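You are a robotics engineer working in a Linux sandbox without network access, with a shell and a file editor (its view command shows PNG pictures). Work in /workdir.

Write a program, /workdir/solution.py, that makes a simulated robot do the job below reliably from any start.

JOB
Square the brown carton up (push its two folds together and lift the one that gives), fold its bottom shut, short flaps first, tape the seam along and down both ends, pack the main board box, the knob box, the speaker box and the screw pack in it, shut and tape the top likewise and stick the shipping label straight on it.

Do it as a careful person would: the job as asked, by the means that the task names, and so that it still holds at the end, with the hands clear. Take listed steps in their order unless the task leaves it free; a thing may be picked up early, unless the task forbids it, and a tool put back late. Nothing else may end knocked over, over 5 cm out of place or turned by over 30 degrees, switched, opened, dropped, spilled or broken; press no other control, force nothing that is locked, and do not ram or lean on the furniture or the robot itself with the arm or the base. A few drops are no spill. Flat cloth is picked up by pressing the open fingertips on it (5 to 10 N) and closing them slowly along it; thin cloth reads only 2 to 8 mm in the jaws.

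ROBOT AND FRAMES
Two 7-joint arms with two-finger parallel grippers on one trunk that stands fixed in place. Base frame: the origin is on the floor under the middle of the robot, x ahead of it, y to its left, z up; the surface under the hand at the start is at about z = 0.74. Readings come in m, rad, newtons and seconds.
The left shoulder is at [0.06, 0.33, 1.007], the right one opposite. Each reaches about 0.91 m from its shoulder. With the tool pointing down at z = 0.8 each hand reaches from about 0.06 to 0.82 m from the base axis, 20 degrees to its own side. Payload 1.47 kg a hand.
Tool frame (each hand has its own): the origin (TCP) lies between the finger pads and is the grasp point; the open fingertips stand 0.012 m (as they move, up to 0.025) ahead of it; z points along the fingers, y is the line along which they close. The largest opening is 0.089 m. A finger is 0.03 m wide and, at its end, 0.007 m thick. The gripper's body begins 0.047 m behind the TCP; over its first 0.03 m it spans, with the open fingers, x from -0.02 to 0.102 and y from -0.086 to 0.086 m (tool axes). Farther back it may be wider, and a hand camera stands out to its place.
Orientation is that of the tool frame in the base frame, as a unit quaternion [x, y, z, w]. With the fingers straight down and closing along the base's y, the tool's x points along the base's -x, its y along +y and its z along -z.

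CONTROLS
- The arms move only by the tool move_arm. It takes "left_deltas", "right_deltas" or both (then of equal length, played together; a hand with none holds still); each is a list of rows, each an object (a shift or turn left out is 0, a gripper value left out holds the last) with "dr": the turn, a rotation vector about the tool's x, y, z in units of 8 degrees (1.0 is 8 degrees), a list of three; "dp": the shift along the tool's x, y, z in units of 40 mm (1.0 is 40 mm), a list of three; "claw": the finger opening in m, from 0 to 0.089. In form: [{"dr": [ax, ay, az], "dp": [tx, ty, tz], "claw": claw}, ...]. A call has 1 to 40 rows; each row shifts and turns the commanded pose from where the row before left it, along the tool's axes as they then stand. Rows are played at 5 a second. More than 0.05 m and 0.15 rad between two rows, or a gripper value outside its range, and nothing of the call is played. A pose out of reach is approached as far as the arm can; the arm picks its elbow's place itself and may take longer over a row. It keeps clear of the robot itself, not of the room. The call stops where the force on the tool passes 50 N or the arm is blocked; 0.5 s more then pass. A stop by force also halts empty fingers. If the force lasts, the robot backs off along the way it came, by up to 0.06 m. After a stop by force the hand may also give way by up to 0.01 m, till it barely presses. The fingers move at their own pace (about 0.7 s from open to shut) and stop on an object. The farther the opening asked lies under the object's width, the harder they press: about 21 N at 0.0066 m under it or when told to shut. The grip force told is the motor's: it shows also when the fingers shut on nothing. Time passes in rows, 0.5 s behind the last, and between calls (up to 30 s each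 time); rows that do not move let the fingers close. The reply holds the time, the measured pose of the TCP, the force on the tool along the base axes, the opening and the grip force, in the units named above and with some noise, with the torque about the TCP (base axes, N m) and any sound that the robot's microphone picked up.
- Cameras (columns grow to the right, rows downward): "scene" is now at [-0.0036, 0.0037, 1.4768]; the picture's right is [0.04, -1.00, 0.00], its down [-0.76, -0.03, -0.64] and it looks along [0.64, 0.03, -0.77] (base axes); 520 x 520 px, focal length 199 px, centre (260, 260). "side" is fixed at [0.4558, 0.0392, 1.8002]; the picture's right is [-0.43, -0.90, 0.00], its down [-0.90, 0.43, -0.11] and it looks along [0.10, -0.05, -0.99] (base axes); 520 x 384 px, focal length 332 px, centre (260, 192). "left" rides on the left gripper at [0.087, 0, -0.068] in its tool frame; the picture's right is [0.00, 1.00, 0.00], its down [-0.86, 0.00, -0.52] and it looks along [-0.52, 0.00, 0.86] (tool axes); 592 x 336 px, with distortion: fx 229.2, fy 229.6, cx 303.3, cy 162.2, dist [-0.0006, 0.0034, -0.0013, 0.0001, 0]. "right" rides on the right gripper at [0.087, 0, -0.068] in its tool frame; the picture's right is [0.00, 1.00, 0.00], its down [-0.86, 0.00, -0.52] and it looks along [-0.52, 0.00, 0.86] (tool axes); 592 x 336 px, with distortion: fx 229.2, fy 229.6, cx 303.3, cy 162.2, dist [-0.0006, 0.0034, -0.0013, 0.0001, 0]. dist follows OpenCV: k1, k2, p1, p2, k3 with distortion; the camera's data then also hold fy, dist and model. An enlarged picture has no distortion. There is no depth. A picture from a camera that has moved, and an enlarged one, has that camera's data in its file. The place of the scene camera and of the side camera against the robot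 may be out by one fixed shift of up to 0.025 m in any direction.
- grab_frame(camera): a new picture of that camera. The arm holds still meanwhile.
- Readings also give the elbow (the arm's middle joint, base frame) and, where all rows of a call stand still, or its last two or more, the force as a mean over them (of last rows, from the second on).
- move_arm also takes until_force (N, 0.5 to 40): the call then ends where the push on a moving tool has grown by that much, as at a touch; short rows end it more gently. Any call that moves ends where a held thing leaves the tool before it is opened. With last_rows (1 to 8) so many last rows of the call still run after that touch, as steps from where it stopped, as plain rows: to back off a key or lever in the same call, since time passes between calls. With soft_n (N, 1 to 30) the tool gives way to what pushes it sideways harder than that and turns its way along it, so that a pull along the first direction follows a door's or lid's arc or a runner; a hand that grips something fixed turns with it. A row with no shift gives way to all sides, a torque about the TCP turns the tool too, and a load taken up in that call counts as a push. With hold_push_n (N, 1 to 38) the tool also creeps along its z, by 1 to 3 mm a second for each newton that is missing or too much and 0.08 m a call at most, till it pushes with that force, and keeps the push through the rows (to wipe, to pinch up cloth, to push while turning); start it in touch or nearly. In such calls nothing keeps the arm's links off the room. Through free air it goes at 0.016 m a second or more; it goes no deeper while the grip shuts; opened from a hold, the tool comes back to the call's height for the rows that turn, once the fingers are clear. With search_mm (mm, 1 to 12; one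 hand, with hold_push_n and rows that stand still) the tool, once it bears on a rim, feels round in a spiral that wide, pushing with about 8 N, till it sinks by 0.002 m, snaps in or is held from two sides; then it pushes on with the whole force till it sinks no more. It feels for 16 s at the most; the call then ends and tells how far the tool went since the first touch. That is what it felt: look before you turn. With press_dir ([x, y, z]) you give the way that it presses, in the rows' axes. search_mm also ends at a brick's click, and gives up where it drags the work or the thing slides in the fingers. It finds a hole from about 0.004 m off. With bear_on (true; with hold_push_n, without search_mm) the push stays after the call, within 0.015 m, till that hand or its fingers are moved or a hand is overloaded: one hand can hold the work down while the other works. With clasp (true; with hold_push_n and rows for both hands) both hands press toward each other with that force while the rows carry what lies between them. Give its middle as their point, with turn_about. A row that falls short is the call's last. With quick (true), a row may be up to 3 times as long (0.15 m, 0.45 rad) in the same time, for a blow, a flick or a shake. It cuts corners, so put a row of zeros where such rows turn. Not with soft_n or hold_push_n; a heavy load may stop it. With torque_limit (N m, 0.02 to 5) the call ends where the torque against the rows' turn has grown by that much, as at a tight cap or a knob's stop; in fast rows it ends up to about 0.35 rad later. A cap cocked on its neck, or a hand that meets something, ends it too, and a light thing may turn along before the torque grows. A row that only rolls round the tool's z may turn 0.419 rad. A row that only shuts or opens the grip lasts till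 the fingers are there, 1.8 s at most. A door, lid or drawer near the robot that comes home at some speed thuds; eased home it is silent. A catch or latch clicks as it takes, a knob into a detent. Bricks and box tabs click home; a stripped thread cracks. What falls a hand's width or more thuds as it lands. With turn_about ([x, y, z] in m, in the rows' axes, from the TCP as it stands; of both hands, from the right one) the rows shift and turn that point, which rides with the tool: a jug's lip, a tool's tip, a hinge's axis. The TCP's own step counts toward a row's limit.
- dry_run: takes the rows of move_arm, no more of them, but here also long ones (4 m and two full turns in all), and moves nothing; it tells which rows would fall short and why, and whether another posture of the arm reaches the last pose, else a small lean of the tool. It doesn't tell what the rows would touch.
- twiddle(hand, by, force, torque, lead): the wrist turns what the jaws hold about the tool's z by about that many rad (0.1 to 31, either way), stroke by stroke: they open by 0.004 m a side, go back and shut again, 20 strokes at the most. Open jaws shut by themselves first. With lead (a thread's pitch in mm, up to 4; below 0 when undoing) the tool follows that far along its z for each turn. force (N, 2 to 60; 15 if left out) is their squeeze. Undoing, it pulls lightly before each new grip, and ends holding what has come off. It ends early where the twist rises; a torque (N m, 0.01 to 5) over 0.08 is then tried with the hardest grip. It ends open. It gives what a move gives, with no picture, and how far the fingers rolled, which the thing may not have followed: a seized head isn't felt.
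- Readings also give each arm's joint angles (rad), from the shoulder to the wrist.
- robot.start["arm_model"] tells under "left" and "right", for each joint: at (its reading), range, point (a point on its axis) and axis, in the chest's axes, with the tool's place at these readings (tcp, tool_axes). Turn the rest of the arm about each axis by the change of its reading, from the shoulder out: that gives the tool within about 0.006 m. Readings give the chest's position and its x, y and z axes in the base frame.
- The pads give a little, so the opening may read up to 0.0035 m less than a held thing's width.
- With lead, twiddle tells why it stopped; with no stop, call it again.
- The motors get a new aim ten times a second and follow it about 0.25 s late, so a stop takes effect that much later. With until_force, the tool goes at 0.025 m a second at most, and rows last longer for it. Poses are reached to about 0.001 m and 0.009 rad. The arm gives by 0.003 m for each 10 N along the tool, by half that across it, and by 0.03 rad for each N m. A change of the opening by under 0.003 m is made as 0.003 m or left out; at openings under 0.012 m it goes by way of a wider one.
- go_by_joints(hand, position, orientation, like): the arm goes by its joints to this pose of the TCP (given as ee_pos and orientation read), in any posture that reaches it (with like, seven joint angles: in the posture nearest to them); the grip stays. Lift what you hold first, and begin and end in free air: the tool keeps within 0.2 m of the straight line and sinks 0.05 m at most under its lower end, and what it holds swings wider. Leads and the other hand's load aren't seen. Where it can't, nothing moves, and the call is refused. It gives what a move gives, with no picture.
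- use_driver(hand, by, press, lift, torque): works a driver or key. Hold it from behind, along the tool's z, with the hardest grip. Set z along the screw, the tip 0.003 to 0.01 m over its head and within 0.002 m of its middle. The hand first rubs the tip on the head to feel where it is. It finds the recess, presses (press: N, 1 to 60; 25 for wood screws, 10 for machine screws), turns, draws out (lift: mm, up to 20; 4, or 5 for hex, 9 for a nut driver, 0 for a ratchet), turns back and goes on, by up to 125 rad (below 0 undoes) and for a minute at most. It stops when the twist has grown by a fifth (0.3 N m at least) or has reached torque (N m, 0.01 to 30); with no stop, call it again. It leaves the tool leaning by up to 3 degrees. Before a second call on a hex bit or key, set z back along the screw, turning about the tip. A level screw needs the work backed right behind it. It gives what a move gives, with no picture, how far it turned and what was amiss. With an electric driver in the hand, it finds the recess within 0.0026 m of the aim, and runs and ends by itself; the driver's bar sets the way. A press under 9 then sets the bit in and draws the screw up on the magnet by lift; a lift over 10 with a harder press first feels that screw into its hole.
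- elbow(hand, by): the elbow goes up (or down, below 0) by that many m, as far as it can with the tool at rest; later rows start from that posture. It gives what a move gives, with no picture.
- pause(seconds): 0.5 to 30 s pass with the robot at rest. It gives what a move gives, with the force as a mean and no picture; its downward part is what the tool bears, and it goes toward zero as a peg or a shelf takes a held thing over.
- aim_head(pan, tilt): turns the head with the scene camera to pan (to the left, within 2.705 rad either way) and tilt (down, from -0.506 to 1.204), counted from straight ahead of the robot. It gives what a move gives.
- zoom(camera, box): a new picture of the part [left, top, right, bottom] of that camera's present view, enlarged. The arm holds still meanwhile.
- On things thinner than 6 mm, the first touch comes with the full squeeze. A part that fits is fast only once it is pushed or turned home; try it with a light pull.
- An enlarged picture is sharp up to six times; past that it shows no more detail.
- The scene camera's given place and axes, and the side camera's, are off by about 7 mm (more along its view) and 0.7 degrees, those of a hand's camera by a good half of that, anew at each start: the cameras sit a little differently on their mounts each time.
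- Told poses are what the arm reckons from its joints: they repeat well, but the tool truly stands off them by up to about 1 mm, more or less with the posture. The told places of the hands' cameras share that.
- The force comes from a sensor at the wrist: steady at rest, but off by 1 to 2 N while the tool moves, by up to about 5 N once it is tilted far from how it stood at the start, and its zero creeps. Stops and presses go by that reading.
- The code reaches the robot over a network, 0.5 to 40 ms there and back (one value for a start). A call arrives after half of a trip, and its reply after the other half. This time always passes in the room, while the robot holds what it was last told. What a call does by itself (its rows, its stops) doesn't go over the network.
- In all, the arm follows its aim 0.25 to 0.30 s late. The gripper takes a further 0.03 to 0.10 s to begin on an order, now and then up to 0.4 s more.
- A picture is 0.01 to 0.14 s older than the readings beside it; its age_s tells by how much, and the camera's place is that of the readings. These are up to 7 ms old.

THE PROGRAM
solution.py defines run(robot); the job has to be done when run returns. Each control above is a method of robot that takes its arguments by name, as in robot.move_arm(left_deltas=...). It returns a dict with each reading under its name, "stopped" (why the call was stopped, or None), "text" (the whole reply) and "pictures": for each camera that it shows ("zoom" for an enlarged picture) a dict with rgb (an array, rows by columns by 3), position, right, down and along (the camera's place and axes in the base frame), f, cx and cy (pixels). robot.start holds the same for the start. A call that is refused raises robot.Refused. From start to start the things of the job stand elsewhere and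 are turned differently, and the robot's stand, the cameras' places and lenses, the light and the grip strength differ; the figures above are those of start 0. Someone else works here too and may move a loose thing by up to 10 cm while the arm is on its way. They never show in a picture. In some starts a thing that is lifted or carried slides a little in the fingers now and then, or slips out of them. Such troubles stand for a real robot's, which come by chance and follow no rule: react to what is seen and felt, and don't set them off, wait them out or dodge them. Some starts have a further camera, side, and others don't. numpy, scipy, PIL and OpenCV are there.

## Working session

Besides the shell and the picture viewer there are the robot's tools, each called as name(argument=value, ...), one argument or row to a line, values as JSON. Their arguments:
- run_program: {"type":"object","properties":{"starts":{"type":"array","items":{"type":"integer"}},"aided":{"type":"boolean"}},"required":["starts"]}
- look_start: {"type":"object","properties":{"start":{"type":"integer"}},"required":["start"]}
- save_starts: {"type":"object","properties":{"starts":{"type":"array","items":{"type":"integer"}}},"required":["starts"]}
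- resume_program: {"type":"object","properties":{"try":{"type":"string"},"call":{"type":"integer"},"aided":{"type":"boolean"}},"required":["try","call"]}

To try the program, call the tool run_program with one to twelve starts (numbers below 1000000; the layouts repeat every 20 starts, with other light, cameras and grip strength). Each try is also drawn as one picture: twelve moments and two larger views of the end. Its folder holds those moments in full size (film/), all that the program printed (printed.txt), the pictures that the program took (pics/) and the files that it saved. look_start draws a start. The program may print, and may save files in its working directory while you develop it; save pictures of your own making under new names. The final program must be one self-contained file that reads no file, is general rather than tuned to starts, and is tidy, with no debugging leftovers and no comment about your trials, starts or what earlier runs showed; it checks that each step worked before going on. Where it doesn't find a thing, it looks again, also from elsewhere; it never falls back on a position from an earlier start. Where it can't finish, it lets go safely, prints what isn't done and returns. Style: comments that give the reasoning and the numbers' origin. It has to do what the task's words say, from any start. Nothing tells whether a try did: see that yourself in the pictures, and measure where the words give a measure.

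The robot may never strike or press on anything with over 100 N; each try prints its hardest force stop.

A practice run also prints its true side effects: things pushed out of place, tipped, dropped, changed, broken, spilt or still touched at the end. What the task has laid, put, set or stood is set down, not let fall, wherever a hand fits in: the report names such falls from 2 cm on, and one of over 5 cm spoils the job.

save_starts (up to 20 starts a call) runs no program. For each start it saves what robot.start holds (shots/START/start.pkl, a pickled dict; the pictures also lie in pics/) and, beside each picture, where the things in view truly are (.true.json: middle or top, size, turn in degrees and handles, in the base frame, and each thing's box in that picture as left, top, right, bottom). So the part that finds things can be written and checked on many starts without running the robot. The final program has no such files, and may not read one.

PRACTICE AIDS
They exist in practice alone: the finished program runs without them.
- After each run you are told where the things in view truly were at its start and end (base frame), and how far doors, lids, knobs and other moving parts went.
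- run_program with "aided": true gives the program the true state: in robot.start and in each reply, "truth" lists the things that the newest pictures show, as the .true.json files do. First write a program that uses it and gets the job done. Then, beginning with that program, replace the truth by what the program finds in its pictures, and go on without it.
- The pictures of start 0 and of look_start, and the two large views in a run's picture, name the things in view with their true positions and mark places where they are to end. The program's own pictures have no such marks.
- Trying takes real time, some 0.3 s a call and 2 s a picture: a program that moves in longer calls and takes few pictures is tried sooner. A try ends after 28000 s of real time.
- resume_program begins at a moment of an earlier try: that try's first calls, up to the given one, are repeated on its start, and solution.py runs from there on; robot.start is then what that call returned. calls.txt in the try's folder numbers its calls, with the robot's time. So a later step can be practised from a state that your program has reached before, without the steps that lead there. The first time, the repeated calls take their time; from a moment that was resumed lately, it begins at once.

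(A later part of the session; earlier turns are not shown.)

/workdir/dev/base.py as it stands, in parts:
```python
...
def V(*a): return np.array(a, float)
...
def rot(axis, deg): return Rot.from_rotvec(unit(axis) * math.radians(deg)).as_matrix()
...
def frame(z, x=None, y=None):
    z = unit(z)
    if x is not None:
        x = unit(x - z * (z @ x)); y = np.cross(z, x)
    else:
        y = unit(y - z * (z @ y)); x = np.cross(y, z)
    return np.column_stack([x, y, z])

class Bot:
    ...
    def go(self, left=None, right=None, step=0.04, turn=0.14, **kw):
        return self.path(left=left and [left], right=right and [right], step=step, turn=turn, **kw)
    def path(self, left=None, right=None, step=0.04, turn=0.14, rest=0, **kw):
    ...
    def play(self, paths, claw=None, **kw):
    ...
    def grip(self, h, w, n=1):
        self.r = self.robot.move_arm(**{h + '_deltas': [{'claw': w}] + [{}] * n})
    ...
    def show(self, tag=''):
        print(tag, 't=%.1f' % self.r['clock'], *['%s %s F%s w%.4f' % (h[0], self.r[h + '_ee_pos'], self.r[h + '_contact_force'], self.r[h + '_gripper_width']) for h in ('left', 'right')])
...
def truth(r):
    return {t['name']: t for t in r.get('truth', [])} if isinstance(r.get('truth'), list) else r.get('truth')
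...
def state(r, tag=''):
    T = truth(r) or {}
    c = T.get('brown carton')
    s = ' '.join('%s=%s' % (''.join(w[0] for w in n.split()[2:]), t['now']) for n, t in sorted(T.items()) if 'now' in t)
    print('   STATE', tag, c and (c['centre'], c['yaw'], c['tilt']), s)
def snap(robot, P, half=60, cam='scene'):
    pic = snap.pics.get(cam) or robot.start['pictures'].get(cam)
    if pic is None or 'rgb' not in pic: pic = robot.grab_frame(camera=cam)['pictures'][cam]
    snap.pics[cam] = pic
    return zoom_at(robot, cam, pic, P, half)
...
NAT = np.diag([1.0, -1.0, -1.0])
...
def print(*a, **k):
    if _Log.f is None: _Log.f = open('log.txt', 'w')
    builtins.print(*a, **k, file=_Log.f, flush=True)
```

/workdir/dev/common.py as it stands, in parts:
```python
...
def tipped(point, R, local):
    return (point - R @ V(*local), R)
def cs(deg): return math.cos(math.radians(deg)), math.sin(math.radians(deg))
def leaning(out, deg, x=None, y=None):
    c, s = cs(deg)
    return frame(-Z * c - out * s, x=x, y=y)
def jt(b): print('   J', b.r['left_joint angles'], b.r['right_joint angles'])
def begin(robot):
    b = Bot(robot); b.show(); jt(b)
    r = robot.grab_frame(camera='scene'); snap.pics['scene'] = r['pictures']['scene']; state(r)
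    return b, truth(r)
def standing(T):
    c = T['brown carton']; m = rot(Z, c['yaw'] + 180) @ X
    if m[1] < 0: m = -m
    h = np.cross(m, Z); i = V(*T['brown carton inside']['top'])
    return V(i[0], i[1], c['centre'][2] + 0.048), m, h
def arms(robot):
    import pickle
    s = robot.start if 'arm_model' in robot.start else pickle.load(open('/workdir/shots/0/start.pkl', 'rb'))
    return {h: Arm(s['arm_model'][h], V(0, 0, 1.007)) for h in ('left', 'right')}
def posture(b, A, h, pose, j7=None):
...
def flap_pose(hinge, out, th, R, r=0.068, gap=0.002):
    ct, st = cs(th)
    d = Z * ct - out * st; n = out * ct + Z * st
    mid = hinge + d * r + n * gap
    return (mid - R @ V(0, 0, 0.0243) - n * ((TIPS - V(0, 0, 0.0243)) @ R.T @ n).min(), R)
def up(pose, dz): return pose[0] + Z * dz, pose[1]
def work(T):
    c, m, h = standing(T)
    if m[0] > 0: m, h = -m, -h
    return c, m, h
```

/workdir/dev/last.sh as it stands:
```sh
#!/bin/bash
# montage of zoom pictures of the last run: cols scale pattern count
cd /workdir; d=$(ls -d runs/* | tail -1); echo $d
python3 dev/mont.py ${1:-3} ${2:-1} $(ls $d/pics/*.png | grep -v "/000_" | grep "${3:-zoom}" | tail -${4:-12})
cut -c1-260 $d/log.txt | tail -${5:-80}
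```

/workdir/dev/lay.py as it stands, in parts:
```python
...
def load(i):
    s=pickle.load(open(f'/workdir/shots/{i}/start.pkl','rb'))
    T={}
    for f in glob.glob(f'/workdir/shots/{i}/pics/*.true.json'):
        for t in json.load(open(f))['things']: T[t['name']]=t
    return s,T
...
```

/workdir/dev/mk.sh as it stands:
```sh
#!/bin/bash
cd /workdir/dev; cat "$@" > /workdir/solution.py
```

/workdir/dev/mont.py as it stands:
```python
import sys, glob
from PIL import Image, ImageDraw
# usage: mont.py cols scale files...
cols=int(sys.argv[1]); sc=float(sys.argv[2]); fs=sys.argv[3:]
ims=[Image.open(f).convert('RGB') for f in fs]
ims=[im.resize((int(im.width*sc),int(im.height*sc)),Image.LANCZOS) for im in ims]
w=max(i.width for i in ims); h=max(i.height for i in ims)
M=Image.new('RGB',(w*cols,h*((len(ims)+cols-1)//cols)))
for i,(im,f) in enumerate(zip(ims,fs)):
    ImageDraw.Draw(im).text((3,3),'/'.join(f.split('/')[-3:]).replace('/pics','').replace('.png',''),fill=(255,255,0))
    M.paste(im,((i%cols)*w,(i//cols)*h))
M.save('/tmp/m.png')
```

```bash
cd /workdir
grep -n "" runs/018_start10/calls.txt | sed -n 82,102p | tr '\n' ';'; grep -A1 -E "^(45|90|120|135)" runs/011_start10/log.txt | cut -c1-170
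cat > dev/e12.py <<'E'
def run(robot):
    b, T = begin(robot); A = arms(robot)
    c, m, h = standing(T); print(c, m, h)
    def side(th, back=0.0, beta=65, dz=0.0):
        ct, st = cs(th); cb, sb = cs(beta)
        d = Z * ct - h * st
        R = frame(-m * sb - d * cb, x=-d)
        return (c + h * 0.091 + d * 0.068 + m * (0.113 + back) + Z * dz, R)
    RH = leaning(-h, 15, x=h)
    hold = tipped(c + Z * 0.001 - h * 0.005, RH, (-0.015, 0, 0.014))
    b.go(left=(V(0.35, 0.3, 1.15), None))
    posture(b, A, 'left', up(side(0, 0.1), 0.1))
    if not b.go(left=side(0, 0.05), right=up(hold, 0.12), claw=dict(left=0.04, right=0.085)): return
    jt(b)
    b.go(left=side(0), step=0.015); b.grip('left', 0.0, 2); b.show('pinched'); state(b.r)
    b.go(right=up(hold, 0.04)); b.go(right=up(hold, -0.004), step=0.008, rest=2); b.show('hold'); state(snap(robot, c, 70))
    for a, z in ((0, 15), (15, 30), (30, 45)):
        if not b.path(left=[side(t, dz=-0.0015) for t in np.linspace(a, z, 4)[1:]], step=0.006, rest=2): return
        b.show('long %d' % z); print(b.r['left_torque']); state(b.r)
    snap(robot, c, 70)
    b.go(right=(hold[0] + Z * 0.13 - h * 0.03, None), step=0.02); state(b.r)
    for a, z in ((45, 60), (60, 75)):
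        if not b.path(left=[side(t, dz=-0.0015) for t in np.linspace(a, z, 4)[1:]], step=0.006, rest=2): return
        b.show('long %d' % z); print(b.r['left_torque']); state(b.r)
    jt(b); snap(robot, c, 70)
    def pinch(c, m):
        h = np.cross(m, Z)
        return (c - h * 0.091 + Z * 0.08, frame(-Z, x=-m))
    b.go(right=up(pinch(c, m), 0.06), claw=0.04); jt(b); state(b.r)
    b.go(right=pinch(c, m), claw=0.04, step=0.015); robot.pause(seconds=3)
    b.path(left=[side(t) for t in np.linspace(75, 45, 4)[1:]], step=0.006, rest=2); b.show('back'); state(b.r)
    b.grip('left', 0.03, 2); state(b.r); b.go(left=side(45, 0.06)); state(b.r)
    b.grip('right', 0.0, 2); b.show('pinched'); state(b.r)
    b.go(left=(V(0.35, 0.25, 1.1), NAT)); jt(b)
    c1 = V(0.5, -0.16, c[2])
    b.path(right=[up(pinch(c + (c1 - c) * t, rot(Z, 63 * t) @ m), 0.002) for t in np.linspace(0, 1, 8)], step=0.01, turn=0.07, rest=2); b.show('turned'); state(b.r)
    b.grip('right', 0.04, 2); b.go(right=up(b.cmd['right'], 0.07), claw=0.04)
    r = snap(robot, c, 70); state(r); c, m, h = work(truth(r)); print(c, m, h)
    if np.linalg.norm(c - c1) > 0.02: return
    RL = leaning(h, 25, x=h); RR = leaning(-h, 25, x=-h)
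    def long_l(th): return flap_pose(c + h * 0.091, h, th, RL, r=0.068)
    def long_r(th): return flap_pose(c - h * 0.091, -h, th, RR, r=0.07)
    b.go(left=up(long_l(30), 0.06), right=up(long_r(-15), 0.08), claw=0.0); jt(b)
    b.go(left=long_l(30), right=long_r(-15))
    b.path(left=[long_l(t) for t in np.linspace(30, 86, 7)[1:]], step=0.006, rest=2); b.show('long 86'); state(b.r)
    b.go(left=up(b.cmd['left'], -0.015), step=0.002, until_force=10); b.show('pin'); state(snap(robot, c, 70))
    for a, z in ((-15, 30), (30, 60), (60, 86)):
        if not b.path(right=[long_r(t) for t in np.linspace(a, z, 5)[1:]], step=0.008, rest=2): return
        b.show('long r %d' % z); state(b.r)
    b.go(right=up(b.cmd['right'], -0.015), step=0.002, until_force=8); b.show('pin'); state(snap(robot, c, 70)); jt(b)
E
cd dev; ./mk.sh base.py kin.py common.py e12.py
```

```text
82:82 194.5 s grab_frame;83:83 194.6 s grab_frame;84:84 196.9 s move_arm;85:85 198.2 s move_arm;86:86 202.4 s move_arm;87:87 205.1 s move_arm;88:88 205.1 s zoom;89:89 207.9 s move_arm;90:90 207.9 s zoom;91:91 218.4 s pause;92:92 221.4 s move_arm;93:93 222.5 s move_arm;94:94 225.1 s move_arm;95:95 225.1 s zoom;96:96 226.6 s move_arm;97:97 227.9 s move_arm;98:98 229.5 s move_arm;99:99 234.8 s move_arm;100:100 236.4 s move_arm;101:101 237.3 s move_arm;102:102 237.3 s zoom;45 t=186.5 l [0.3959, -0.1046, 1.0022] F[-2.1, 2.4, 0.9] w0.0000 r [0.4999, -0.2364, 1.0021] F[2.3, -2.6, 0.9] w0.0000
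   STATE  ([0.374, -0.225, 0.879], -52.0, 90) bbf=0.1 bw=90.8 fbf=0.0 lbf=43.7 ltf=0.0 lw=89.2 rbf=41.6 rtf=0.0 rw=89.2
90 t=188.9 l [0.4143, -0.1276, 0.9586] F[-0.3, -0.3, 3.9] w0.0000 r [0.4813, -0.2118, 0.9595] F[0.8, 0.1, 3.6] w0.0000
   STATE  ([0.374, -0.224, 0.879], -52.0, 90) bbf=0.1 bw=90.7 fbf=0.0 lbf=84.2 ltf=0.0 lw=89.3 rbf=82.7 rtf=0.0 rw=89.3
--
120 t=197.2 l [0.4126, -0.1254, 0.9298] F[-0.3, -0.2, 3.9] w0.0000 r [0.483, -0.214, 0.9293] F[0.6, 0.0, 3.9] w0.0000
   STATE  ([0.374, -0.225, 0.879], -52.0, 90) bbf=0.1 bw=90.8 fbf=0.0 lbf=112.9 ltf=0.0 lw=89.2 rbf=114.3 rtf=0.0 rw=89.2
--
120 t=216.4 l [0.4126, -0.1252, 0.9289] F[-0.9, -1.0, 3.5] w0.0000 r [0.4832, -0.2145, 0.9295] F[0.3, -0.1, 3.5] w0.0000
   STATE  ([0.373, -0.225, 0.879], -52.0, 90) bbf=0.1 bw=90.9 fbf=0.0 lbf=113.8 ltf=0.0 lw=89.1 rbf=114.5 rtf=0.0 rw=89.1
--
135 t=246.2 l [0.4091, -0.1209, 0.9143] F[0.8, -2.0, 2.3] w0.0000 r [0.4861, -0.2184, 0.9144] F[-0.3, 1.0, 2.7] w0.0000
   STATE  ([0.373, -0.225, 0.879], -52.0, 90) bbf=0.1 bw=91.1 fbf=0.0 lbf=128.7 ltf=-0.0 lw=88.9 rbf=129.8 rtf=0.0 rw=88.9
```

resume_program(
  try="018_start10",
  call=95,
  aided=true,
)

```text
start 10: the program ran to its end; ended at 299 s after 39 calls; force stops 0; side effects: none; picture: runs/019_start10/film.png
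truly, at the start (base frame, m): brown carton middle [0.445, -0.116, 0.742], turned -88.0 degrees; main board box middle [0.423, 0.09, 0.753], turned 17.0 degrees; brown carton inside top [0.403, -0.117, 0.833], turned -88.0 degrees; knob box middle [0.45, 0.229, 0.754], turned 26.0 degrees; speaker box middle [0.584, 0.296, 0.755], turned 97.0 degrees; screw pack middle [0.566, 0.136, 0.756], turned -119.0 degrees; shipping label middle [0.676, 0.129, 0.815], turned -84.0 degrees; brown carton left wall middle [0.444, -0.091, 0.749], turned to 2.0 degrees (shut 90.0, open 0.0); brown carton left bottom flap middle [0.354, -0.094, 0.749], turned to 0.0 degrees (shut 90.0, open 0.0); brown carton front bottom flap middle [0.351, -0.119, 0.742], turned to 0.0 degrees (shut 90.0, open 0.0); brown carton left top flap middle [0.534, -0.087, 0.749], turned to 0.0 degrees (shut 90.0, open 0.0); brown carton front top flap middle [0.539, -0.112, 0.742], turned to 0.0 degrees (shut 90.0, open 0.0); brown carton back wall middle [0.452, -0.295, 0.752], turned to 178.0 degrees (shut 90.0, open 0.0); brown carton back bottom flap middle [0.358, -0.299, 0.752], turned to 0.0 degrees (shut 90.0, open 0.0); brown carton back top flap middle [0.546, -0.292, 0.752], turned to 0.0 degrees (shut 90.0, open 0.0); label feeder middle [0.702, 0.131, 0.777], turned -84.0 degrees
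truly, at the end (base frame, m): brown carton middle [0.498, -0.168, 0.879], turned 10.0 degrees; main board box middle [0.424, 0.083, 0.753], turned 17.0 degrees; brown carton inside top [0.482, -0.078, 0.921], turned 10.0 degrees; knob box middle [0.45, 0.229, 0.754], turned 26.0 degrees; speaker box middle [0.584, 0.296, 0.755], turned 97.0 degrees; screw pack middle [0.566, 0.136, 0.756], turned -119.0 degrees; shipping label middle [0.676, 0.129, 0.815], turned -84.0 degrees; brown carton front bottom flap middle [0.497, -0.168, 0.973], turned to 0.5 degrees (shut 90.0, open 0.0); brown carton left bottom flap middle [0.415, -0.091, 0.927], turned to 85.8 degrees (shut 90.0, open 0.0); brown carton right bottom flap middle [0.555, -0.064, 0.924], turned to 88.9 degrees (shut 90.0, open 0.0); brown carton back bottom flap middle [0.479, -0.021, 0.956], turned to 50.0 degrees (shut 90.0, open 0.0); brown carton left wall middle [0.37, -0.097, 0.879], turned to 87.9 degrees (shut 90.0, open 0.0); brown carton right wall middle [0.6, -0.058, 0.879], turned to 87.9 degrees (shut 90.0, open 0.0); brown carton back wall middle [0.473, 0.014, 0.879], turned to 92.1 degrees (shut 90.0, open 0.0); brown carton front top flap middle [0.497, -0.168, 0.785], turned to 0.3 degrees (shut 90.0, open 0.0); brown carton left top flap middle [0.37, -0.097, 0.789], turned to 0.0 degrees (shut 90.0, open 0.0)
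truly, parts that move: brown carton left wall turns from 90 (shut) to 0 (open) degrees: 2 at the start, 2 to 88.9 on the way, 87.9 at the end; brown carton left bottom flap turns from 90 (shut) to 0 (open) degrees: 0 at the start, 0 to 112.3 on the way, 85.8 at the end; brown carton front bottom flap turns from 90 (shut) to 0 (open) degrees: 0 at the start, -0.5 to 12.5 on the way, 0.5 at the end; brown carton left top flap turns from 90 (shut) to 0 (open) degrees: 0 at the start, 0 to 0 on the way, 0 at the end; brown carton front top flap turns from 90 (shut) to 0 (open) degrees: 0 at the start, 0 to 1.2 on the way, 0.3 at the end; brown carton back wall turns from 90 (shut) to 0 (open) degrees: 178 at the start, 91.1 to 178 on the way, 92.1 at the end; brown carton back bottom flap turns from 90 (shut) to 0 (open) degrees: 0 at the start, 0 to 90 on the way, 50 at the end; brown carton back top flap turns from 90 (shut) to 0 (open) degrees: 0 at the start, 0 to 11.7 on the way, 11.7 at the end
```

```bash
cd /workdir; dev/last.sh 3 0.7 zoom 9 70 | cut -c1-200
```

```text
runs/019_start10
 t=225.1 l [0.349, 0.2499, 1.0991] F[-0.2, -0.2, 0.2] w0.0000 r [0.4891, -0.2229, 1.0883] F[-0.2, -0.2, -0.3] w0.0000
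   J [-0.286, -0.653, 0.368, 2.187, 0.225, 1.576, 0.014] [-0.068, -0.003, 0.173, 1.693, 0.248, 1.611, 1.005]
   STATE  ([0.362, -0.21, 0.879], -53.0, 90) bbf=0.1 btf=0.5 bw=91.1 fbf=0.0 lbf=67.2 lw=88.9 rbf=78.3 rtf=0.0 rw=88.9
[ 0.435 -0.155  0.927] [-0.6018  0.7986  0.    ] [ 0.7986  0.6018 -0.    ]
   posture left [ 1.1808 -0.9105 -0.7664  2.8174 -1.0615  0.027  -2.7156] 5.082834227814021e-16
   J [1.189, -0.911, -0.773, 2.812, -1.089, 0.031, -2.69] [-0.068, -0.003, 0.173, 1.693, 0.248, 1.611, 1.005]
   J [0.84, -0.175, -0.461, 2.833, -0.726, -0.71, -2.875] [0.183, -0.415, 0.19, 2.236, 0.168, 1.059, -0.344]
pinched t=236.2 l [0.4394, -0.0108, 0.9953] F[0.2, -0.4, -0.6] w0.0036 r [0.4403, -0.1516, 1.0651] F[0.2, -0.1, -0.3] w0.0848
   STATE  ([0.36, -0.21, 0.879], -53.0, 90) bbf=0.1 btf=0.5 bw=91.4 fbf=0.0 lbf=67.2 ltf=0.0 lw=88.6 rbf=78.3 rw=88.6
hold t=239.3 l [0.4393, -0.0109, 0.9953] F[-0.1, -0.4, -0.6] w0.0036 r [0.4395, -0.1517, 0.9418] F[0.2, 0.1, 2.1] w0.0848
   STATE  ([0.36, -0.21, 0.879], -53.0, 90) bbf=0.1 btf=0.5 bw=91.4 fbf=0.0 ftf=0.9 lbf=90.1 lw=88.6 rbf=90.4 rw=88.6
long 15 t=242.8 l [0.426, -0.0201, 0.9926] F[0.7, -0.8, 2.4] w0.0036 r [0.4392, -0.1517, 0.9418] F[-1.0, 0.1, 1.3] w0.0848
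[-0.11, 0.17, 0.14]
   STATE  ([0.359, -0.209, 0.879], -53.0, 90) bbf=14.1 btf=0.6 bw=91.4 fbf=0.0 ftf=0.8 lbf=90.3 lw=88.6 rbf=90.8 rw=88.6
long 30 t=244.3 l [0.4134, -0.0303, 0.9861] F[-0.2, -0.3, 3.2] w0.0036 r [0.4396, -0.1519, 0.9419] F[0.5, -0.8, 1.8] w0.0848
[-0.21, 0.11, 0.09]
   STATE  ([0.359, -0.21, 0.879], -53.0, 90) bbf=28.8 btf=0.5 bw=91.2 fbf=0.0 ftf=1.1 lbf=90.1 lw=88.8 rbf=90.3 rw=88.8
long 45 t=245.9 l [0.4019, -0.0384, 0.9756] F[1.0, -0.3, 2.7] w0.0036 r [0.4393, -0.1518, 0.9418] F[-0.8, -0.1, 1.8] w0.0848
[-0.16, 0.0, 0.05]
   STATE  ([0.359, -0.21, 0.879], -53.0, 90) bbf=43.8 btf=0.6 bw=91.1 fbf=0.0 ftf=1.1 lbf=90.2 lw=88.9 rbf=90.5 rw=88.9
   STATE  ([0.359, -0.21, 0.879], -53.0, 90) bbf=43.9 btf=0.4 bw=91.1 fbf=0.0 lbf=85.9 ltf=0.0 lw=88.9 rbf=88.0 rw=88.9
long 60 t=249.4 l [0.3931, -0.0453, 0.9614] F[0.5, -0.3, 3.3] w0.0036 r [0.4156, -0.1695, 1.0746] F[-0.4, 0.0, -0.4] w0.0848
[-0.16, -0.11, 0.04]
   STATE  ([0.359, -0.209, 0.879], -53.0, 90) bbf=59.2 btf=0.7 bw=91.4 fbf=0.0 lbf=87.3 ltf=0.0 lw=88.6 rbf=88.8 rw=88.6
long 75 t=251.3 l [0.388, -0.0492, 0.9452] F[0.4, -0.8, 3.7] w0.0036 r [0.4156, -0.1695, 1.0746] F[-0.1, 0.0, -0.5] w0.0848
[-0.16, -0.17, 0.01]
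   STATE  ([0.36, -0.209, 0.879], -53.0, 90) bbf=74.5 btf=0.8 bw=91.5 fbf=0.0 ftf=0.4 lbf=88.5 ltf=0.0 lw=88.5 rbf=89.3
   J [-0.663, -1.55, 1.714, 2.775, 0.047, -0.798, -2.892] [0.157, -0.517, 0.182, 2.281, 0.188, 1.127, -0.379]
   J [-0.661, -1.55, 1.714, 2.775, 0.047, -0.798, -2.894] [-0.211, -0.59, 0.435, 2.231, 0.237, 1.463, 1.052]
   STATE  ([0.36, -0.209, 0.879], -53.0, 90) bbf=74.7 btf=0.7 bw=91.6 fbf=0.0 ftf=0.4 lbf=88.5 ltf=0.0 lw=88.4 rbf=89.3
back t=261.6 l [0.4009, -0.0387, 0.9751] F[-0.1, -0.5, -1.0] w0.0036 r [0.362, -0.2103, 1.0074] F[0.0, -0.3, -0.1] w0.0396
   STATE  ([0.359, -0.209, 0.879], -53.0, 90) bbf=44.7 bw=91.5 fbf=0.0 ftf=0.8 lbf=85.6 ltf=0.0 lw=88.5 rbf=88.4 rw=88.5
   STATE  ([0.359, -0.209, 0.879], -53.0, 90) bbf=42.0 bw=91.5 fbf=0.0 ftf=0.8 lbf=85.2 ltf=0.0 lw=88.5 rbf=88.4 rw=88.5
   STATE  ([0.359, -0.209, 0.879], -53.0, 90) bbf=42.0 bw=91.5 fbf=0.0 ftf=0.8 lbf=85.2 ltf=0.0 lw=88.5 rbf=88.4 rw=88.5
pinched t=265.9 l [0.3655, 0.0091, 0.9752] F[-0.2, -0.6, -0.9] w0.0301 r [0.3619, -0.2102, 1.0072] F[-0.1, 0.4, -0.2] w0.0036
   STATE  ([0.36, -0.208, 0.879], -53.0, 90) bbf=41.7 bw=91.5 fbf=-0.0 ftf=0.8 lbf=85.2 ltf=0.0 lw=88.5 rbf=88.3 rw=88.5
   J [-0.813, -0.155, 0.944, 1.756, -3.016, -1.48, -3.03] [-0.197, -0.593, 0.466, 2.402, 0.264, 1.293, 1.054]
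turned t=275.7 l [0.3494, 0.2498, 1.0996] F[-0.3, -0.4, 0.2] w0.0301 r [0.5157, -0.2487, 1.0085] F[-0.3, -0.2, -0.4] w0.0036
   STATE  ([0.513, -0.25, 0.88], 10.0, 90) bbf=41.5 bw=91.5 fbf=-0.5 ftf=0.5 lbf=85.1 lw=88.5 rbf=88.3 rtf=0.0 rw=88.5
   STATE  ([0.513, -0.251, 0.879], 10.0, 90) bbf=41.4 bw=91.5 fbf=-0.4 ftf=0.5 lbf=85.1 lw=88.5 rbf=88.3 rtf=0.0 rw=88.5
[ 0.497 -0.161  0.927] [-0.9848 -0.1736  0.    ] [-0.1736  0.9848 -0.    ]
   !! ['left hand out of reach, approached as far as the arm can: row 13 (row 13: joint 6 at its end (1 is at the shoulder); short by 0.029 m and 0.14 rad)']
   J [-2.375, -0.935, 2.293, 0.429, -2.093, -1.665, -1.025] [-0.284, 0.016, 0.147, 1.696, 0.412, 1.566, 1.227]
long 86 t=286.9 l [0.4913, -0.1268, 0.9639] F[0.6, 0.6, 5.3] w0.0000 r [0.52, -0.2935, 1.0121] F[0.0, 0.0, -0.2] w0.0000
   STATE  ([0.513, -0.256, 0.879], 10.0, 90) bbf=81.7 btf=0.7 bw=92.1 fbf=-0.4 lbf=89.0 ltf=0.0 lw=87.9 rbf=89.6 rw=87.9
   !! ['stopped in row 8 (left hand): the force on the tool changed by as much as was asked']
pin t=289.4 l [0.4914, -0.1268, 0.9577] F[-0.1, 0.4, 4.2] w0.0000 r [0.52, -0.2935, 1.0121] F[-0.1, -0.1, -0.1] w0.0000
   STATE  ([0.513, -0.256, 0.879], 10.0, 90) bbf=88.8 btf=0.9 bw=92.1 fbf=-0.4 lbf=89.6 ltf=0.0 lw=87.9 rbf=89.7 rw=87.9
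long r 30 t=292.1 l [0.491, -0.1261, 0.9567] F[-0.6, 1.5, 3.3] w0.0000 r [0.5115, -0.2374, 1.0179] F[0.0, -3.9, 2.3] w0.0000
   STATE  ([0.51, -0.232, 0.882], 10.0, 92) bbf=90.0 btf=11.7 bw=91.9 fbf=12.5 ftf=1.2 lbf=89.7 lw=88.1 rbf=89.7 rw=88.1
long r 60 t=294.7 l [0.4911, -0.127, 0.9559] F[-0.3, -0.3, -0.1] w0.0000 r [0.5042, -0.2028, 0.9867] F[0.2, -0.3, -0.1] w0.0000
   STATE  ([0.5, -0.179, 0.879], 10.0, 90) bbf=50.3 bw=92.1 fbf=0.4 ftf=0.3 lbf=85.8 ltf=0.0 lw=87.9 rbf=88.9 rw=87.9
long r 86 t=296.7 l [0.4911, -0.127, 0.9559] F[-0.3, -0.5, 0.0] w0.0000 r [0.503, -0.1925, 0.9616] F[0.3, -0.2, -0.4] w0.0000
   STATE  ([0.498, -0.168, 0.879], 10.0, 90) bbf=50.1 bw=92.1 fbf=0.5 ftf=0.3 lbf=85.8 ltf=0.0 lw=87.9 rbf=88.9 rw=87.9
pin t=298.8 l [0.4911, -0.127, 0.9559] F[-0.2, -0.3, 0.0] w0.0000 r [0.5021, -0.1928, 0.9462] F[0.2, 0.0, -0.2] w0.0000
   STATE  ([0.498, -0.168, 0.879], 10.0, 90) bbf=50.0 bw=92.1 fbf=0.5 ftf=0.3 lbf=85.8 ltf=0.0 lw=87.9 rbf=88.9 rw=87.9
   J [-2.231, -1.054, 2.292, 0.642, -2.07, -1.375, -0.981] [-0.147, 0.017, 0.26, 2.124, 0.494, 1.082, 1.262]
```

View /tmp/m.png

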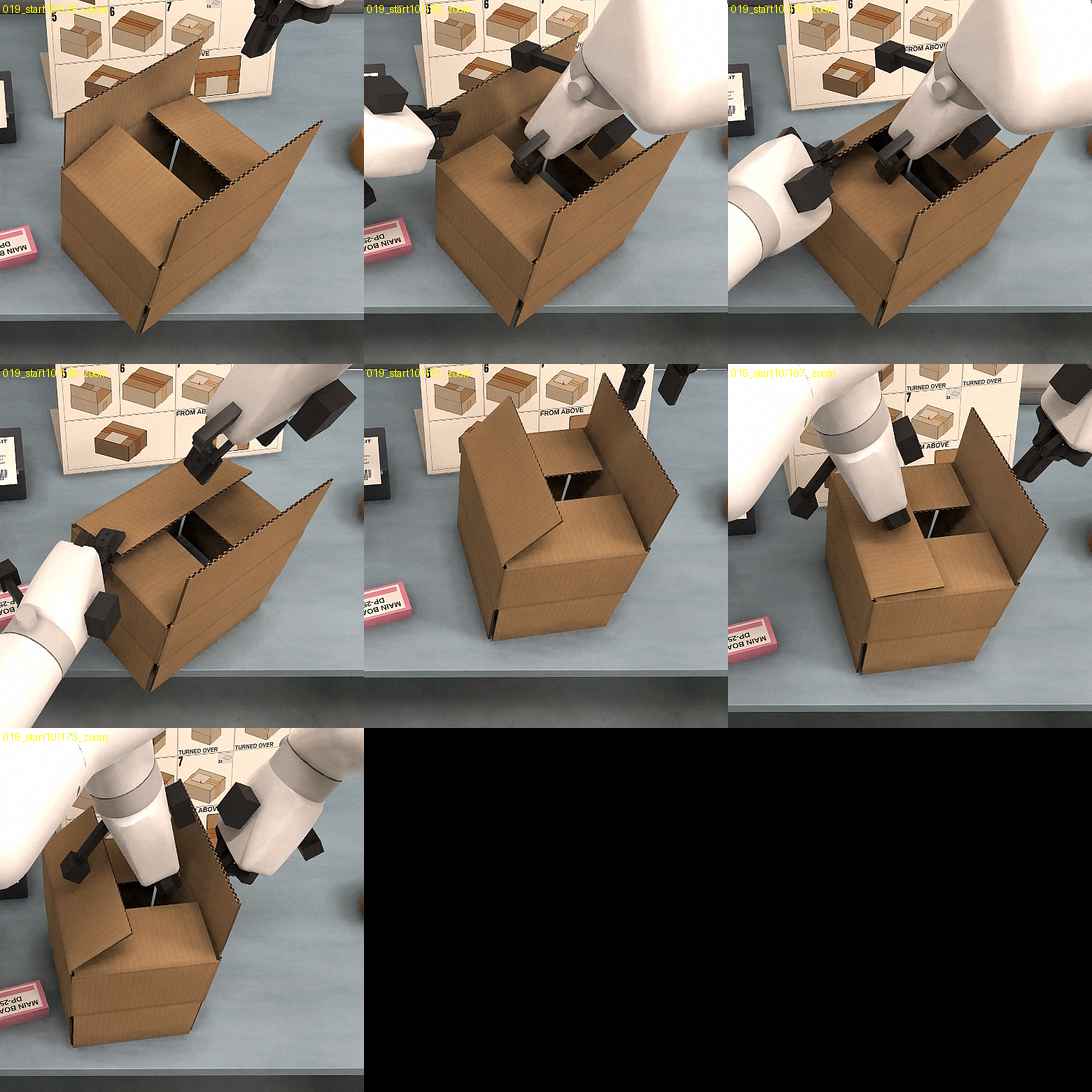

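```bash
cd /workdir
grep -n "" runs/019_start10/calls.txt | sed -n 112,128p | tr '\n' ';'
cat > dev/e13.py <<'E'
def run(robot):
    b, T = begin(robot); A = arms(robot)
    c, m, h = work(T); print(c, m, h)
    RL = leaning(h, 25, x=h); RR = leaning(-h, 25, x=-h)
    def long_l(th): return flap_pose(c + h * 0.091, h, th, RL, r=0.066)
    def long_r(th): return flap_pose(c - h * 0.091, -h, th, RR, r=0.072)
    b.go(left=(V(0.35, 0.42, 1.15), None))
    posture(b, A, 'left', (V(0.4, 0.3, 1.15), RL))
    if not b.go(left=up(long_l(30), 0.06), right=up(long_r(-15), 0.08), claw=0.0): return
    jt(b)
    b.go(left=long_l(30), right=long_r(-15))
    b.path(left=[long_l(t) for t in np.linspace(30, 94, 7)[1:]], step=0.006, rest=2); b.show('long 94'); state(b.r)
    b.play({'left': [b.cmd['left']] * 8}, hold_push_n=14, bear_on=True, press_dir=(RL.T @ -Z).tolist()); b.show('pin'); state(snap(robot, c, 70))
    for a, z in ((-15, 30), (30, 60), (60, 94)):
        if not b.path(right=[long_r(t) for t in np.linspace(a, z, 5)[1:]], step=0.008, rest=2): return
        b.show('long r %d' % z); state(b.r)
    state(snap(robot, c, 70)); jt(b); robot.pause(seconds=6)
    b.path(left=[long_l(t) for t in np.linspace(94, 35, 5)[1:]], right=[long_r(t) for t in np.linspace(94, 35, 5)[1:]], step=0.01)
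    b.go(left=up(b.cmd['left'], 0.06), right=up(b.cmd['right'], 0.06))
    g = V(0.581, -0.57, 0.769); Rg = rot(Z, -13)
    Rh = Rg @ NAT; p = g + Rg @ V(-0.04, -0.017, 0.009)
    b.go(right=(p + Z * 0.3, Rh), claw=0.04)
    r = snap(robot, c, 70); state(r); c, m, h = work(truth(r)); print(c, m, h)
    RP = frame(-Z, x=m); pin = c + m * 0.075 + Z * 0.021
    b.go(left=(pin + Z * 0.1, RP), claw=0.07); jt(b)
    b.go(left=(pin + Z * 0.004, RP), step=0.01, rest=2); b.show('press'); state(b.r)
    b.play({'left': [b.cmd['left']] * 8}, hold_push_n=14, bear_on=True); b.show('pin'); state(snap(robot, c, 70))
    b.go(right=(p + Z * 0.05, Rh)); b.go(right=(p, Rh), step=0.01, rest=2); b.show('at gun')
    b.grip('right', 0.0, 3); b.show('gripped')
    robot.grab_frame(camera='right')
    b.go(right=(p + Z * 0.1, Rh), step=0.015, rest=3); b.show('lifted'); print(b.r['right_torque'], b.r['right_gripper_force'])
    r = robot.grab_frame(camera='right'); print(truth(r).get('blue tape gun'))
E
cd dev; ./mk.sh base.py kin.py common.py e13.py
```

```text
112:112 251.3 s zoom;113:113 254.2 s move_arm;114:114 255.8 s move_arm;115:115 259.3 s pause;116:116 261.6 s move_arm;117:117 263.0 s move_arm;118:118 264.3 s move_arm;119:119 265.9 s move_arm;120:120 270.3 s move_arm;121:121 275.7 s move_arm;122:122 277.0 s move_arm;123:123 278.0 s move_arm;124:124 278.0 s zoom;125:125 281.6 s move_arm;126:126 282.8 s move_arm;127:127 286.9 s move_arm;128:128 289.4 s move_arm;
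```

resume_program(
  try="019_start10",
  call=124,
  aided=true,
)

```text
start 10: the program ran to its end; ended at 335 s after 27 calls; force stops 0; side effects: sk carton front bottom is still touched; sk gun is still touched; picture: runs/020_start10/film.png
truly, at the start (base frame, m): brown carton middle [0.445, -0.116, 0.742], turned -88.0 degrees; main board box middle [0.423, 0.09, 0.753], turned 17.0 degrees; brown carton inside top [0.403, -0.117, 0.833], turned -88.0 degrees; knob box middle [0.45, 0.229, 0.754], turned 26.0 degrees; speaker box middle [0.584, 0.296, 0.755], turned 97.0 degrees; screw pack middle [0.566, 0.136, 0.756], turned -119.0 degrees; shipping label middle [0.676, 0.129, 0.815], turned -84.0 degrees; brown carton left wall middle [0.444, -0.091, 0.749], turned to 2.0 degrees (shut 90.0, open 0.0); brown carton left bottom flap middle [0.354, -0.094, 0.749], turned to 0.0 degrees (shut 90.0, open 0.0); brown carton front bottom flap middle [0.351, -0.119, 0.742], turned to 0.0 degrees (shut 90.0, open 0.0); brown carton left top flap middle [0.534, -0.087, 0.749], turned to 0.0 degrees (shut 90.0, open 0.0); brown carton front top flap middle [0.539, -0.112, 0.742], turned to 0.0 degrees (shut 90.0, open 0.0); brown carton back wall middle [0.452, -0.295, 0.752], turned to 178.0 degrees (shut 90.0, open 0.0); brown carton back bottom flap middle [0.358, -0.299, 0.752], turned to 0.0 degrees (shut 90.0, open 0.0); brown carton back top flap middle [0.546, -0.292, 0.752], turned to 0.0 degrees (shut 90.0, open 0.0); label feeder middle [0.702, 0.131, 0.777], turned -84.0 degrees
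truly, at the end (base frame, m): brown carton middle [0.515, -0.258, 0.879], turned 11.0 degrees; main board box middle [0.424, 0.083, 0.753], turned 17.0 degrees; brown carton inside top [0.497, -0.168, 0.921], turned 11.0 degrees; knob box middle [0.45, 0.229, 0.754], turned 26.0 degrees; speaker box middle [0.584, 0.296, 0.755], turned 97.0 degrees; screw pack middle [0.566, 0.136, 0.756], turned -119.0 degrees; shipping label middle [0.676, 0.129, 0.815], turned -84.0 degrees; blue tape gun middle [0.581, -0.57, 0.869], turned -13.0 degrees; brown carton back bottom flap middle [0.493, -0.113, 0.954], turned to 53.3 degrees (shut 90.0, open 0.0); brown carton left bottom flap middle [0.431, -0.183, 0.924], turned to 89.0 degrees (shut 90.0, open 0.0); brown carton front bottom flap middle [0.507, -0.221, 0.952], turned to 56.7 degrees (shut 90.0, open 0.0); brown carton left wall middle [0.385, -0.19, 0.879], turned to 87.9 degrees (shut 90.0, open 0.0); brown carton right bottom flap middle [0.57, -0.152, 0.924], turned to 89.0 degrees (shut 90.0, open 0.0); brown carton back wall middle [0.486, -0.077, 0.879], turned to 92.1 degrees (shut 90.0, open 0.0); brown carton left top flap middle [0.385, -0.19, 0.789], turned to 0.0 degrees (shut 90.0, open 0.0); brown carton back top flap middle [0.486, -0.078, 0.785], turned to 1.0 degrees (shut 90.0, open 0.0)
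truly, parts that move: brown carton left wall turns from 90 (shut) to 0 (open) degrees: 2 at the start, 2 to 88.9 on the way, 87.9 at the end; brown carton left bottom flap turns from 90 (shut) to 0 (open) degrees: 0 at the start, 0 to 90.3 on the way, 89 at the end; brown carton front bottom flap turns from 90 (shut) to 0 (open) degrees: 0 at the start, -0.5 to 90.3 on the way, 56.7 at the end; brown carton left top flap turns from 90 (shut) to 0 (open) degrees: 0 at the start, 0 to 0 on the way, 0 at the end; brown carton front top flap turns from 90 (shut) to 0 (open) degrees: 0 at the start, 0 to 2.9 on the way, 0.3 at the end; brown carton back wall turns from 90 (shut) to 0 (open) degrees: 178 at the start, 91.1 to 178 on the way, 92.1 at the end; brown carton back bottom flap turns from 90 (shut) to 0 (open) degrees: 0 at the start, 0 to 90.3 on the way, 53.3 at the end; brown carton back top flap turns from 90 (shut) to 0 (open) degrees: 0 at the start, -1.7 to 1.5 on the way, 1 at the end
```

```bash
cd /workdir; dev/last.sh 3 0.7 zoom 4 70 | cut -c1-200
```

```text
runs/020_start10
 t=278.0 l [0.3494, 0.2499, 1.0994] F[0.0, -0.6, 0.1] w0.0301 r [0.5158, -0.2498, 1.0788] F[0.3, 0.0, -0.5] w0.0400
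   J [-0.813, -0.155, 0.942, 1.756, -3.016, -1.48, -3.03] [-0.143, -0.058, 0.305, 1.784, 0.017, 1.414, -0.016]
   STATE  ([0.513, -0.251, 0.879], 10.0, 90) bbf=41.4 bw=91.5 fbf=-0.4 ftf=0.5 lbf=85.1 lw=88.5 rbf=88.3 rtf=0.0 rw=88.5
[ 0.497 -0.161  0.927] [-0.9848 -0.1736  0.    ] [-0.1736  0.9848 -0.    ]
   !! ['left hand out of reach, approached as far as the arm can: row 1 (row 1: joint 5, 7 at its end (1 is at the shoulder); short by 0.008 m and 0.0 rad)']
   posture left [-0.0771 -0.4791 -0.1045  2.0335  0.3883  1.5818  1.5805] 2.455434801533512e-16
   J [-0.098, -0.476, -0.091, 2.033, 0.396, 1.587, 1.569] [-0.141, -0.058, 0.305, 1.782, 0.017, 1.415, -0.016]
   J [0.185, 0.147, 0.534, 1.717, 0.239, 0.969, 2.346] [-0.278, 0.021, 0.134, 1.689, 0.415, 1.578, 1.223]
long 94 t=295.1 l [0.4918, -0.1272, 0.9572] F[-0.2, 0.2, 6.0] w0.0000 r [0.5207, -0.2947, 1.0146] F[0.0, 0.0, -0.3] w0.0000
   STATE  ([0.513, -0.257, 0.879], 10.0, 90) bbf=90.0 btf=-0.7 bw=92.1 fbf=-0.4 lbf=89.7 ltf=0.0 lw=87.9 rbf=89.7 rw=87.9
pin t=297.2 l [0.4918, -0.1288, 0.9568] F[-2.7, 1.1, 14.9] w0.0000 r [0.5205, -0.2946, 1.0148] F[-0.1, 0.0, -0.3] w0.0000
   STATE  ([0.514, -0.258, 0.879], 10.0, 90) bbf=90.3 btf=-1.7 bw=92.1 fbf=-0.4 lbf=90.0 ltf=0.0 lw=87.9 rbf=90.0 rw=87.9
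long r 30 t=300.2 l [0.4918, -0.1277, 0.9566] F[-4.3, 4.8, 14.9] w0.0000 r [0.5112, -0.2377, 1.0174] F[1.8, -4.9, -0.1] w0.0000
   STATE  ([0.513, -0.257, 0.879], 10.0, 90) bbf=90.3 btf=-0.8 bw=92.1 fbf=30.7 lbf=90.0 ltf=0.0 lw=87.9 rbf=90.0 rw=87.9
long r 60 t=302.8 l [0.4919, -0.1282, 0.9566] F[-3.7, 3.8, 14.7] w0.0000 r [0.5054, -0.2028, 0.9895] F[1.2, -3.0, 1.7] w0.0000
   STATE  ([0.514, -0.257, 0.879], 10.0, 90) bbf=90.3 btf=-1.1 bw=92.1 fbf=60.3 lbf=90.0 ltf=0.0 lw=87.9 rbf=90.0 rw=87.9
long r 94 t=305.3 l [0.4921, -0.1283, 0.9566] F[-3.3, 3.3, 14.3] w0.0000 r [0.5043, -0.1908, 0.9566] F[-0.2, -2.8, 5.0] w0.0000
   STATE  ([0.514, -0.257, 0.879], 10.0, 90) bbf=90.3 btf=-1.1 bw=92.1 fbf=90.3 ftf=2.9 lbf=90.0 lw=87.9 rbf=90.0 rw=87.9
   STATE  ([0.514, -0.257, 0.879], 10.0, 90) bbf=90.3 btf=-1.1 bw=92.1 fbf=90.3 ftf=2.9 lbf=90.0 lw=87.9 rbf=90.0 rw=87.9
   J [0.3, 0.351, 0.506, 1.81, 0.14, 0.667, 2.402] [-0.136, 0.007, 0.251, 2.107, 0.489, 1.098, 1.271]
   STATE  ([0.513, -0.253, 0.879], 10.0, 90) bbf=53.4 btf=1.5 bw=92.1 fbf=52.3 lbf=89.0 ltf=0.0 lw=87.9 rbf=89.0 rw=87.9
[ 0.497 -0.163  0.927] [-0.9848 -0.1736  0.    ] [-0.1736  0.9848 -0.    ]
   !! ['left hand out of reach, approached as far as the arm can: row 9 (row 9: joint 7 at its end (1 is at the shoulder); short by 0.009 m and 0.14 rad)']
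   J [1.695, 1.246, -1.97, 1.321, 1.431, 1.883, 3.058] [-0.532, 0.223, 0.068, 1.447, -0.014, 1.477, -0.244]
   !! ['left hand out of reach, approached as far as the arm can: row 1 (row 1: joint 7 at its end (1 is at the shoulder); short by 0.008 m and 0.052 rad)']
press t=323.5 l [0.4435, -0.1472, 1.0541] F[-0.2, -0.4, 0.1] w0.0700 r [0.5395, -0.5769, 1.0779] F[0.2, -0.1, -0.2] w0.0400
   STATE  ([0.513, -0.253, 0.879], 10.0, 90) bbf=53.4 btf=1.5 bw=92.1 fbf=52.3 lbf=89.0 ltf=0.0 lw=87.9 rbf=89.0 rw=87.9
pin t=325.6 l [0.4489, -0.1534, 1.0078] F[-0.3, -0.4, 0.0] w0.0700 r [0.5404, -0.5769, 1.0779] F[0.0, -0.1, -0.2] w0.0400
   STATE  ([0.513, -0.253, 0.879], 10.0, 90) bbf=53.4 btf=1.5 bw=92.1 fbf=52.3 lbf=89.0 ltf=0.0 lw=87.9 rbf=89.0 rw=87.9
at gun t=330.6 l [0.4508, -0.1546, 0.9932] F[-0.4, -0.1, 0.7] w0.0704 r [0.538, -0.5787, 0.7773] F[0.1, 0.0, -0.2] w0.0400
gripped t=332.3 l [0.4508, -0.1546, 0.9932] F[-0.3, -0.2, 0.7] w0.0704 r [0.5379, -0.5789, 0.7774] F[0.4, 0.0, -0.5] w0.0220
lifted t=334.9 l [0.4509, -0.1547, 0.9932] F[-0.6, 0.0, 0.9] w0.0704 r [0.5376, -0.5767, 0.8774] F[0.4, -0.3, -4.7] w0.0220
[0.0, 0.32, -0.01] 24.9
{'name': 'blue tape gun', 'centre': [0.581, -0.57, 0.869], 'size': [0.307, 0.125, 0.058], 'yaw': -13.0, 'tilt': 1, 'foot_top_z': [0.839, 0.899], 'handles': [[0.486, -0.565, 0.869]]}
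```

View /tmp/m.png

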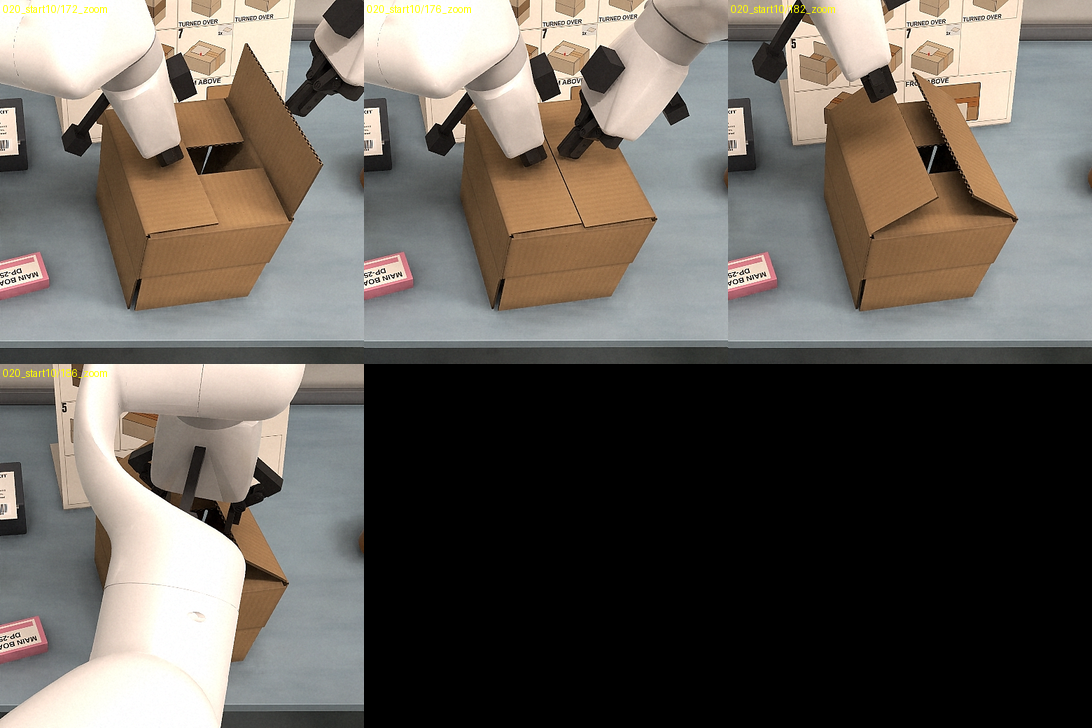

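```bash
cd /workdir
grep -n "" runs/020_start10/calls.txt | sed -n 136,151p | tr '\n' ';'
python3 - <<'E'
import pickle
s=pickle.load(open('/workdir/shots/0/start.pkl','rb'))
for h in ('left','right'):
    for k,v in s['arm_model'][h].items(): print(h,k,v)
print([k for k in s])
E
```

```text
136:136 305.3 s zoom;137:137 311.8 s pause;138:138 314.4 s move_arm;139:139 315.3 s move_arm;140:140 318.5 s move_arm;141:141 318.5 s zoom;142:142 321.9 s move_arm;143:143 323.5 s move_arm;144:144 325.6 s move_arm;145:145 325.6 s zoom;146:146 327.6 s move_arm;147:147 330.6 s move_arm;148:148 332.3 s move_arm;149:149 332.3 s grab_frame;150:150 334.9 s move_arm;151:151 334.9 s grab_frame;left at [0.67719, -0.32184, -0.26704, 2.13314, -0.08639, 1.32174, -2.69496]
left range [[-3.05433, 3.05433], [-2.02458, 2.05949], [-3.05433, 3.05433], [-0.05236, 3.15905], [-3.05433, 3.05433], [-1.65806, 3.10669], [-3.05433, 3.05433]]
left point [[0.06, 0.33, 0.0], [0.06, 0.33, 0.0], [-0.0122, 0.3881, 0.278], [0.0339, 0.3688, 0.294], [0.3536, 0.2238, 0.284], [0.3536, 0.2238, 0.284], [0.4221, 0.1912, 0.1869]]
left axis [[0.0, 0.0, -1.0], [0.6266, 0.7793, 0.0], [0.2465, -0.1982, -0.9487], [0.4094, 0.9085, -0.0835], [-0.8746, 0.4168, 0.2477], [0.4303, 0.9027, 0.0002], [0.001, -0.0007, 1.0]]
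left slides [False, False, False, False, False, False, False]
left tcp [0.4219, 0.1913, 0.0371]
left tool_axes [[-1.0, -0.0019, 0.001], [-0.0019, 1.0, 0.0007], [-0.001, 0.0007, -1.0]]
right at [1.4755, -0.43127, -0.86725, 2.0162, -0.32934, 1.42157, -2.43491]
right range [[-3.05433, 3.05433], [-2.02458, 2.05949], [-3.05433, 3.05433], [-0.05236, 3.15905], [-3.05433, 3.05433], [-1.65806, 3.10669], [-3.05433, 3.05433]]
right point [[0.06, -0.33, 0.0], [0.06, -0.33, 0.0], [0.0483, -0.4519, 0.2662], [0.0911, -0.425, 0.2804], [0.3733, -0.2172, 0.3025], [0.3733, -0.2172, 0.3025], [0.4313, -0.1679, 0.2056]]
right axis [[0.0, 0.0, 1.0], [-0.9955, 0.0951, 0.0], [-0.0398, -0.4162, 0.9084], [-0.5781, 0.7511, 0.3188], [0.7526, 0.6417, -0.1473], [-0.649, 0.7608, -0.0011], [0.0018, 0.0001, -1.0]]
right slides [False, False, False, False, False, False, False]
right tcp [0.4316, -0.1679, 0.0558]
right tool_axes [[-1.0, 0.0005, -0.0018], [0.0005, 1.0, 0.0001], [0.0018, 0.0001, -1.0]]
['stopped', 'text', 'clock', 'left_ee_pos', 'left_orientation', 'left_contact_force', 'left_torque', 'left_gripper_width', 'left_gripper_force', 'left_joint angles', 'left_elbow', 'right_ee_pos', 'right_orientation', 'right_contact_force', 'right_torque', 'right_gripper_width', 'right_gripper_force', 'right_joint angles', 'right_elbow', 'chest position', 'chest axes', 'head pan, tilt', 'pictures', 'arm_model']
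```

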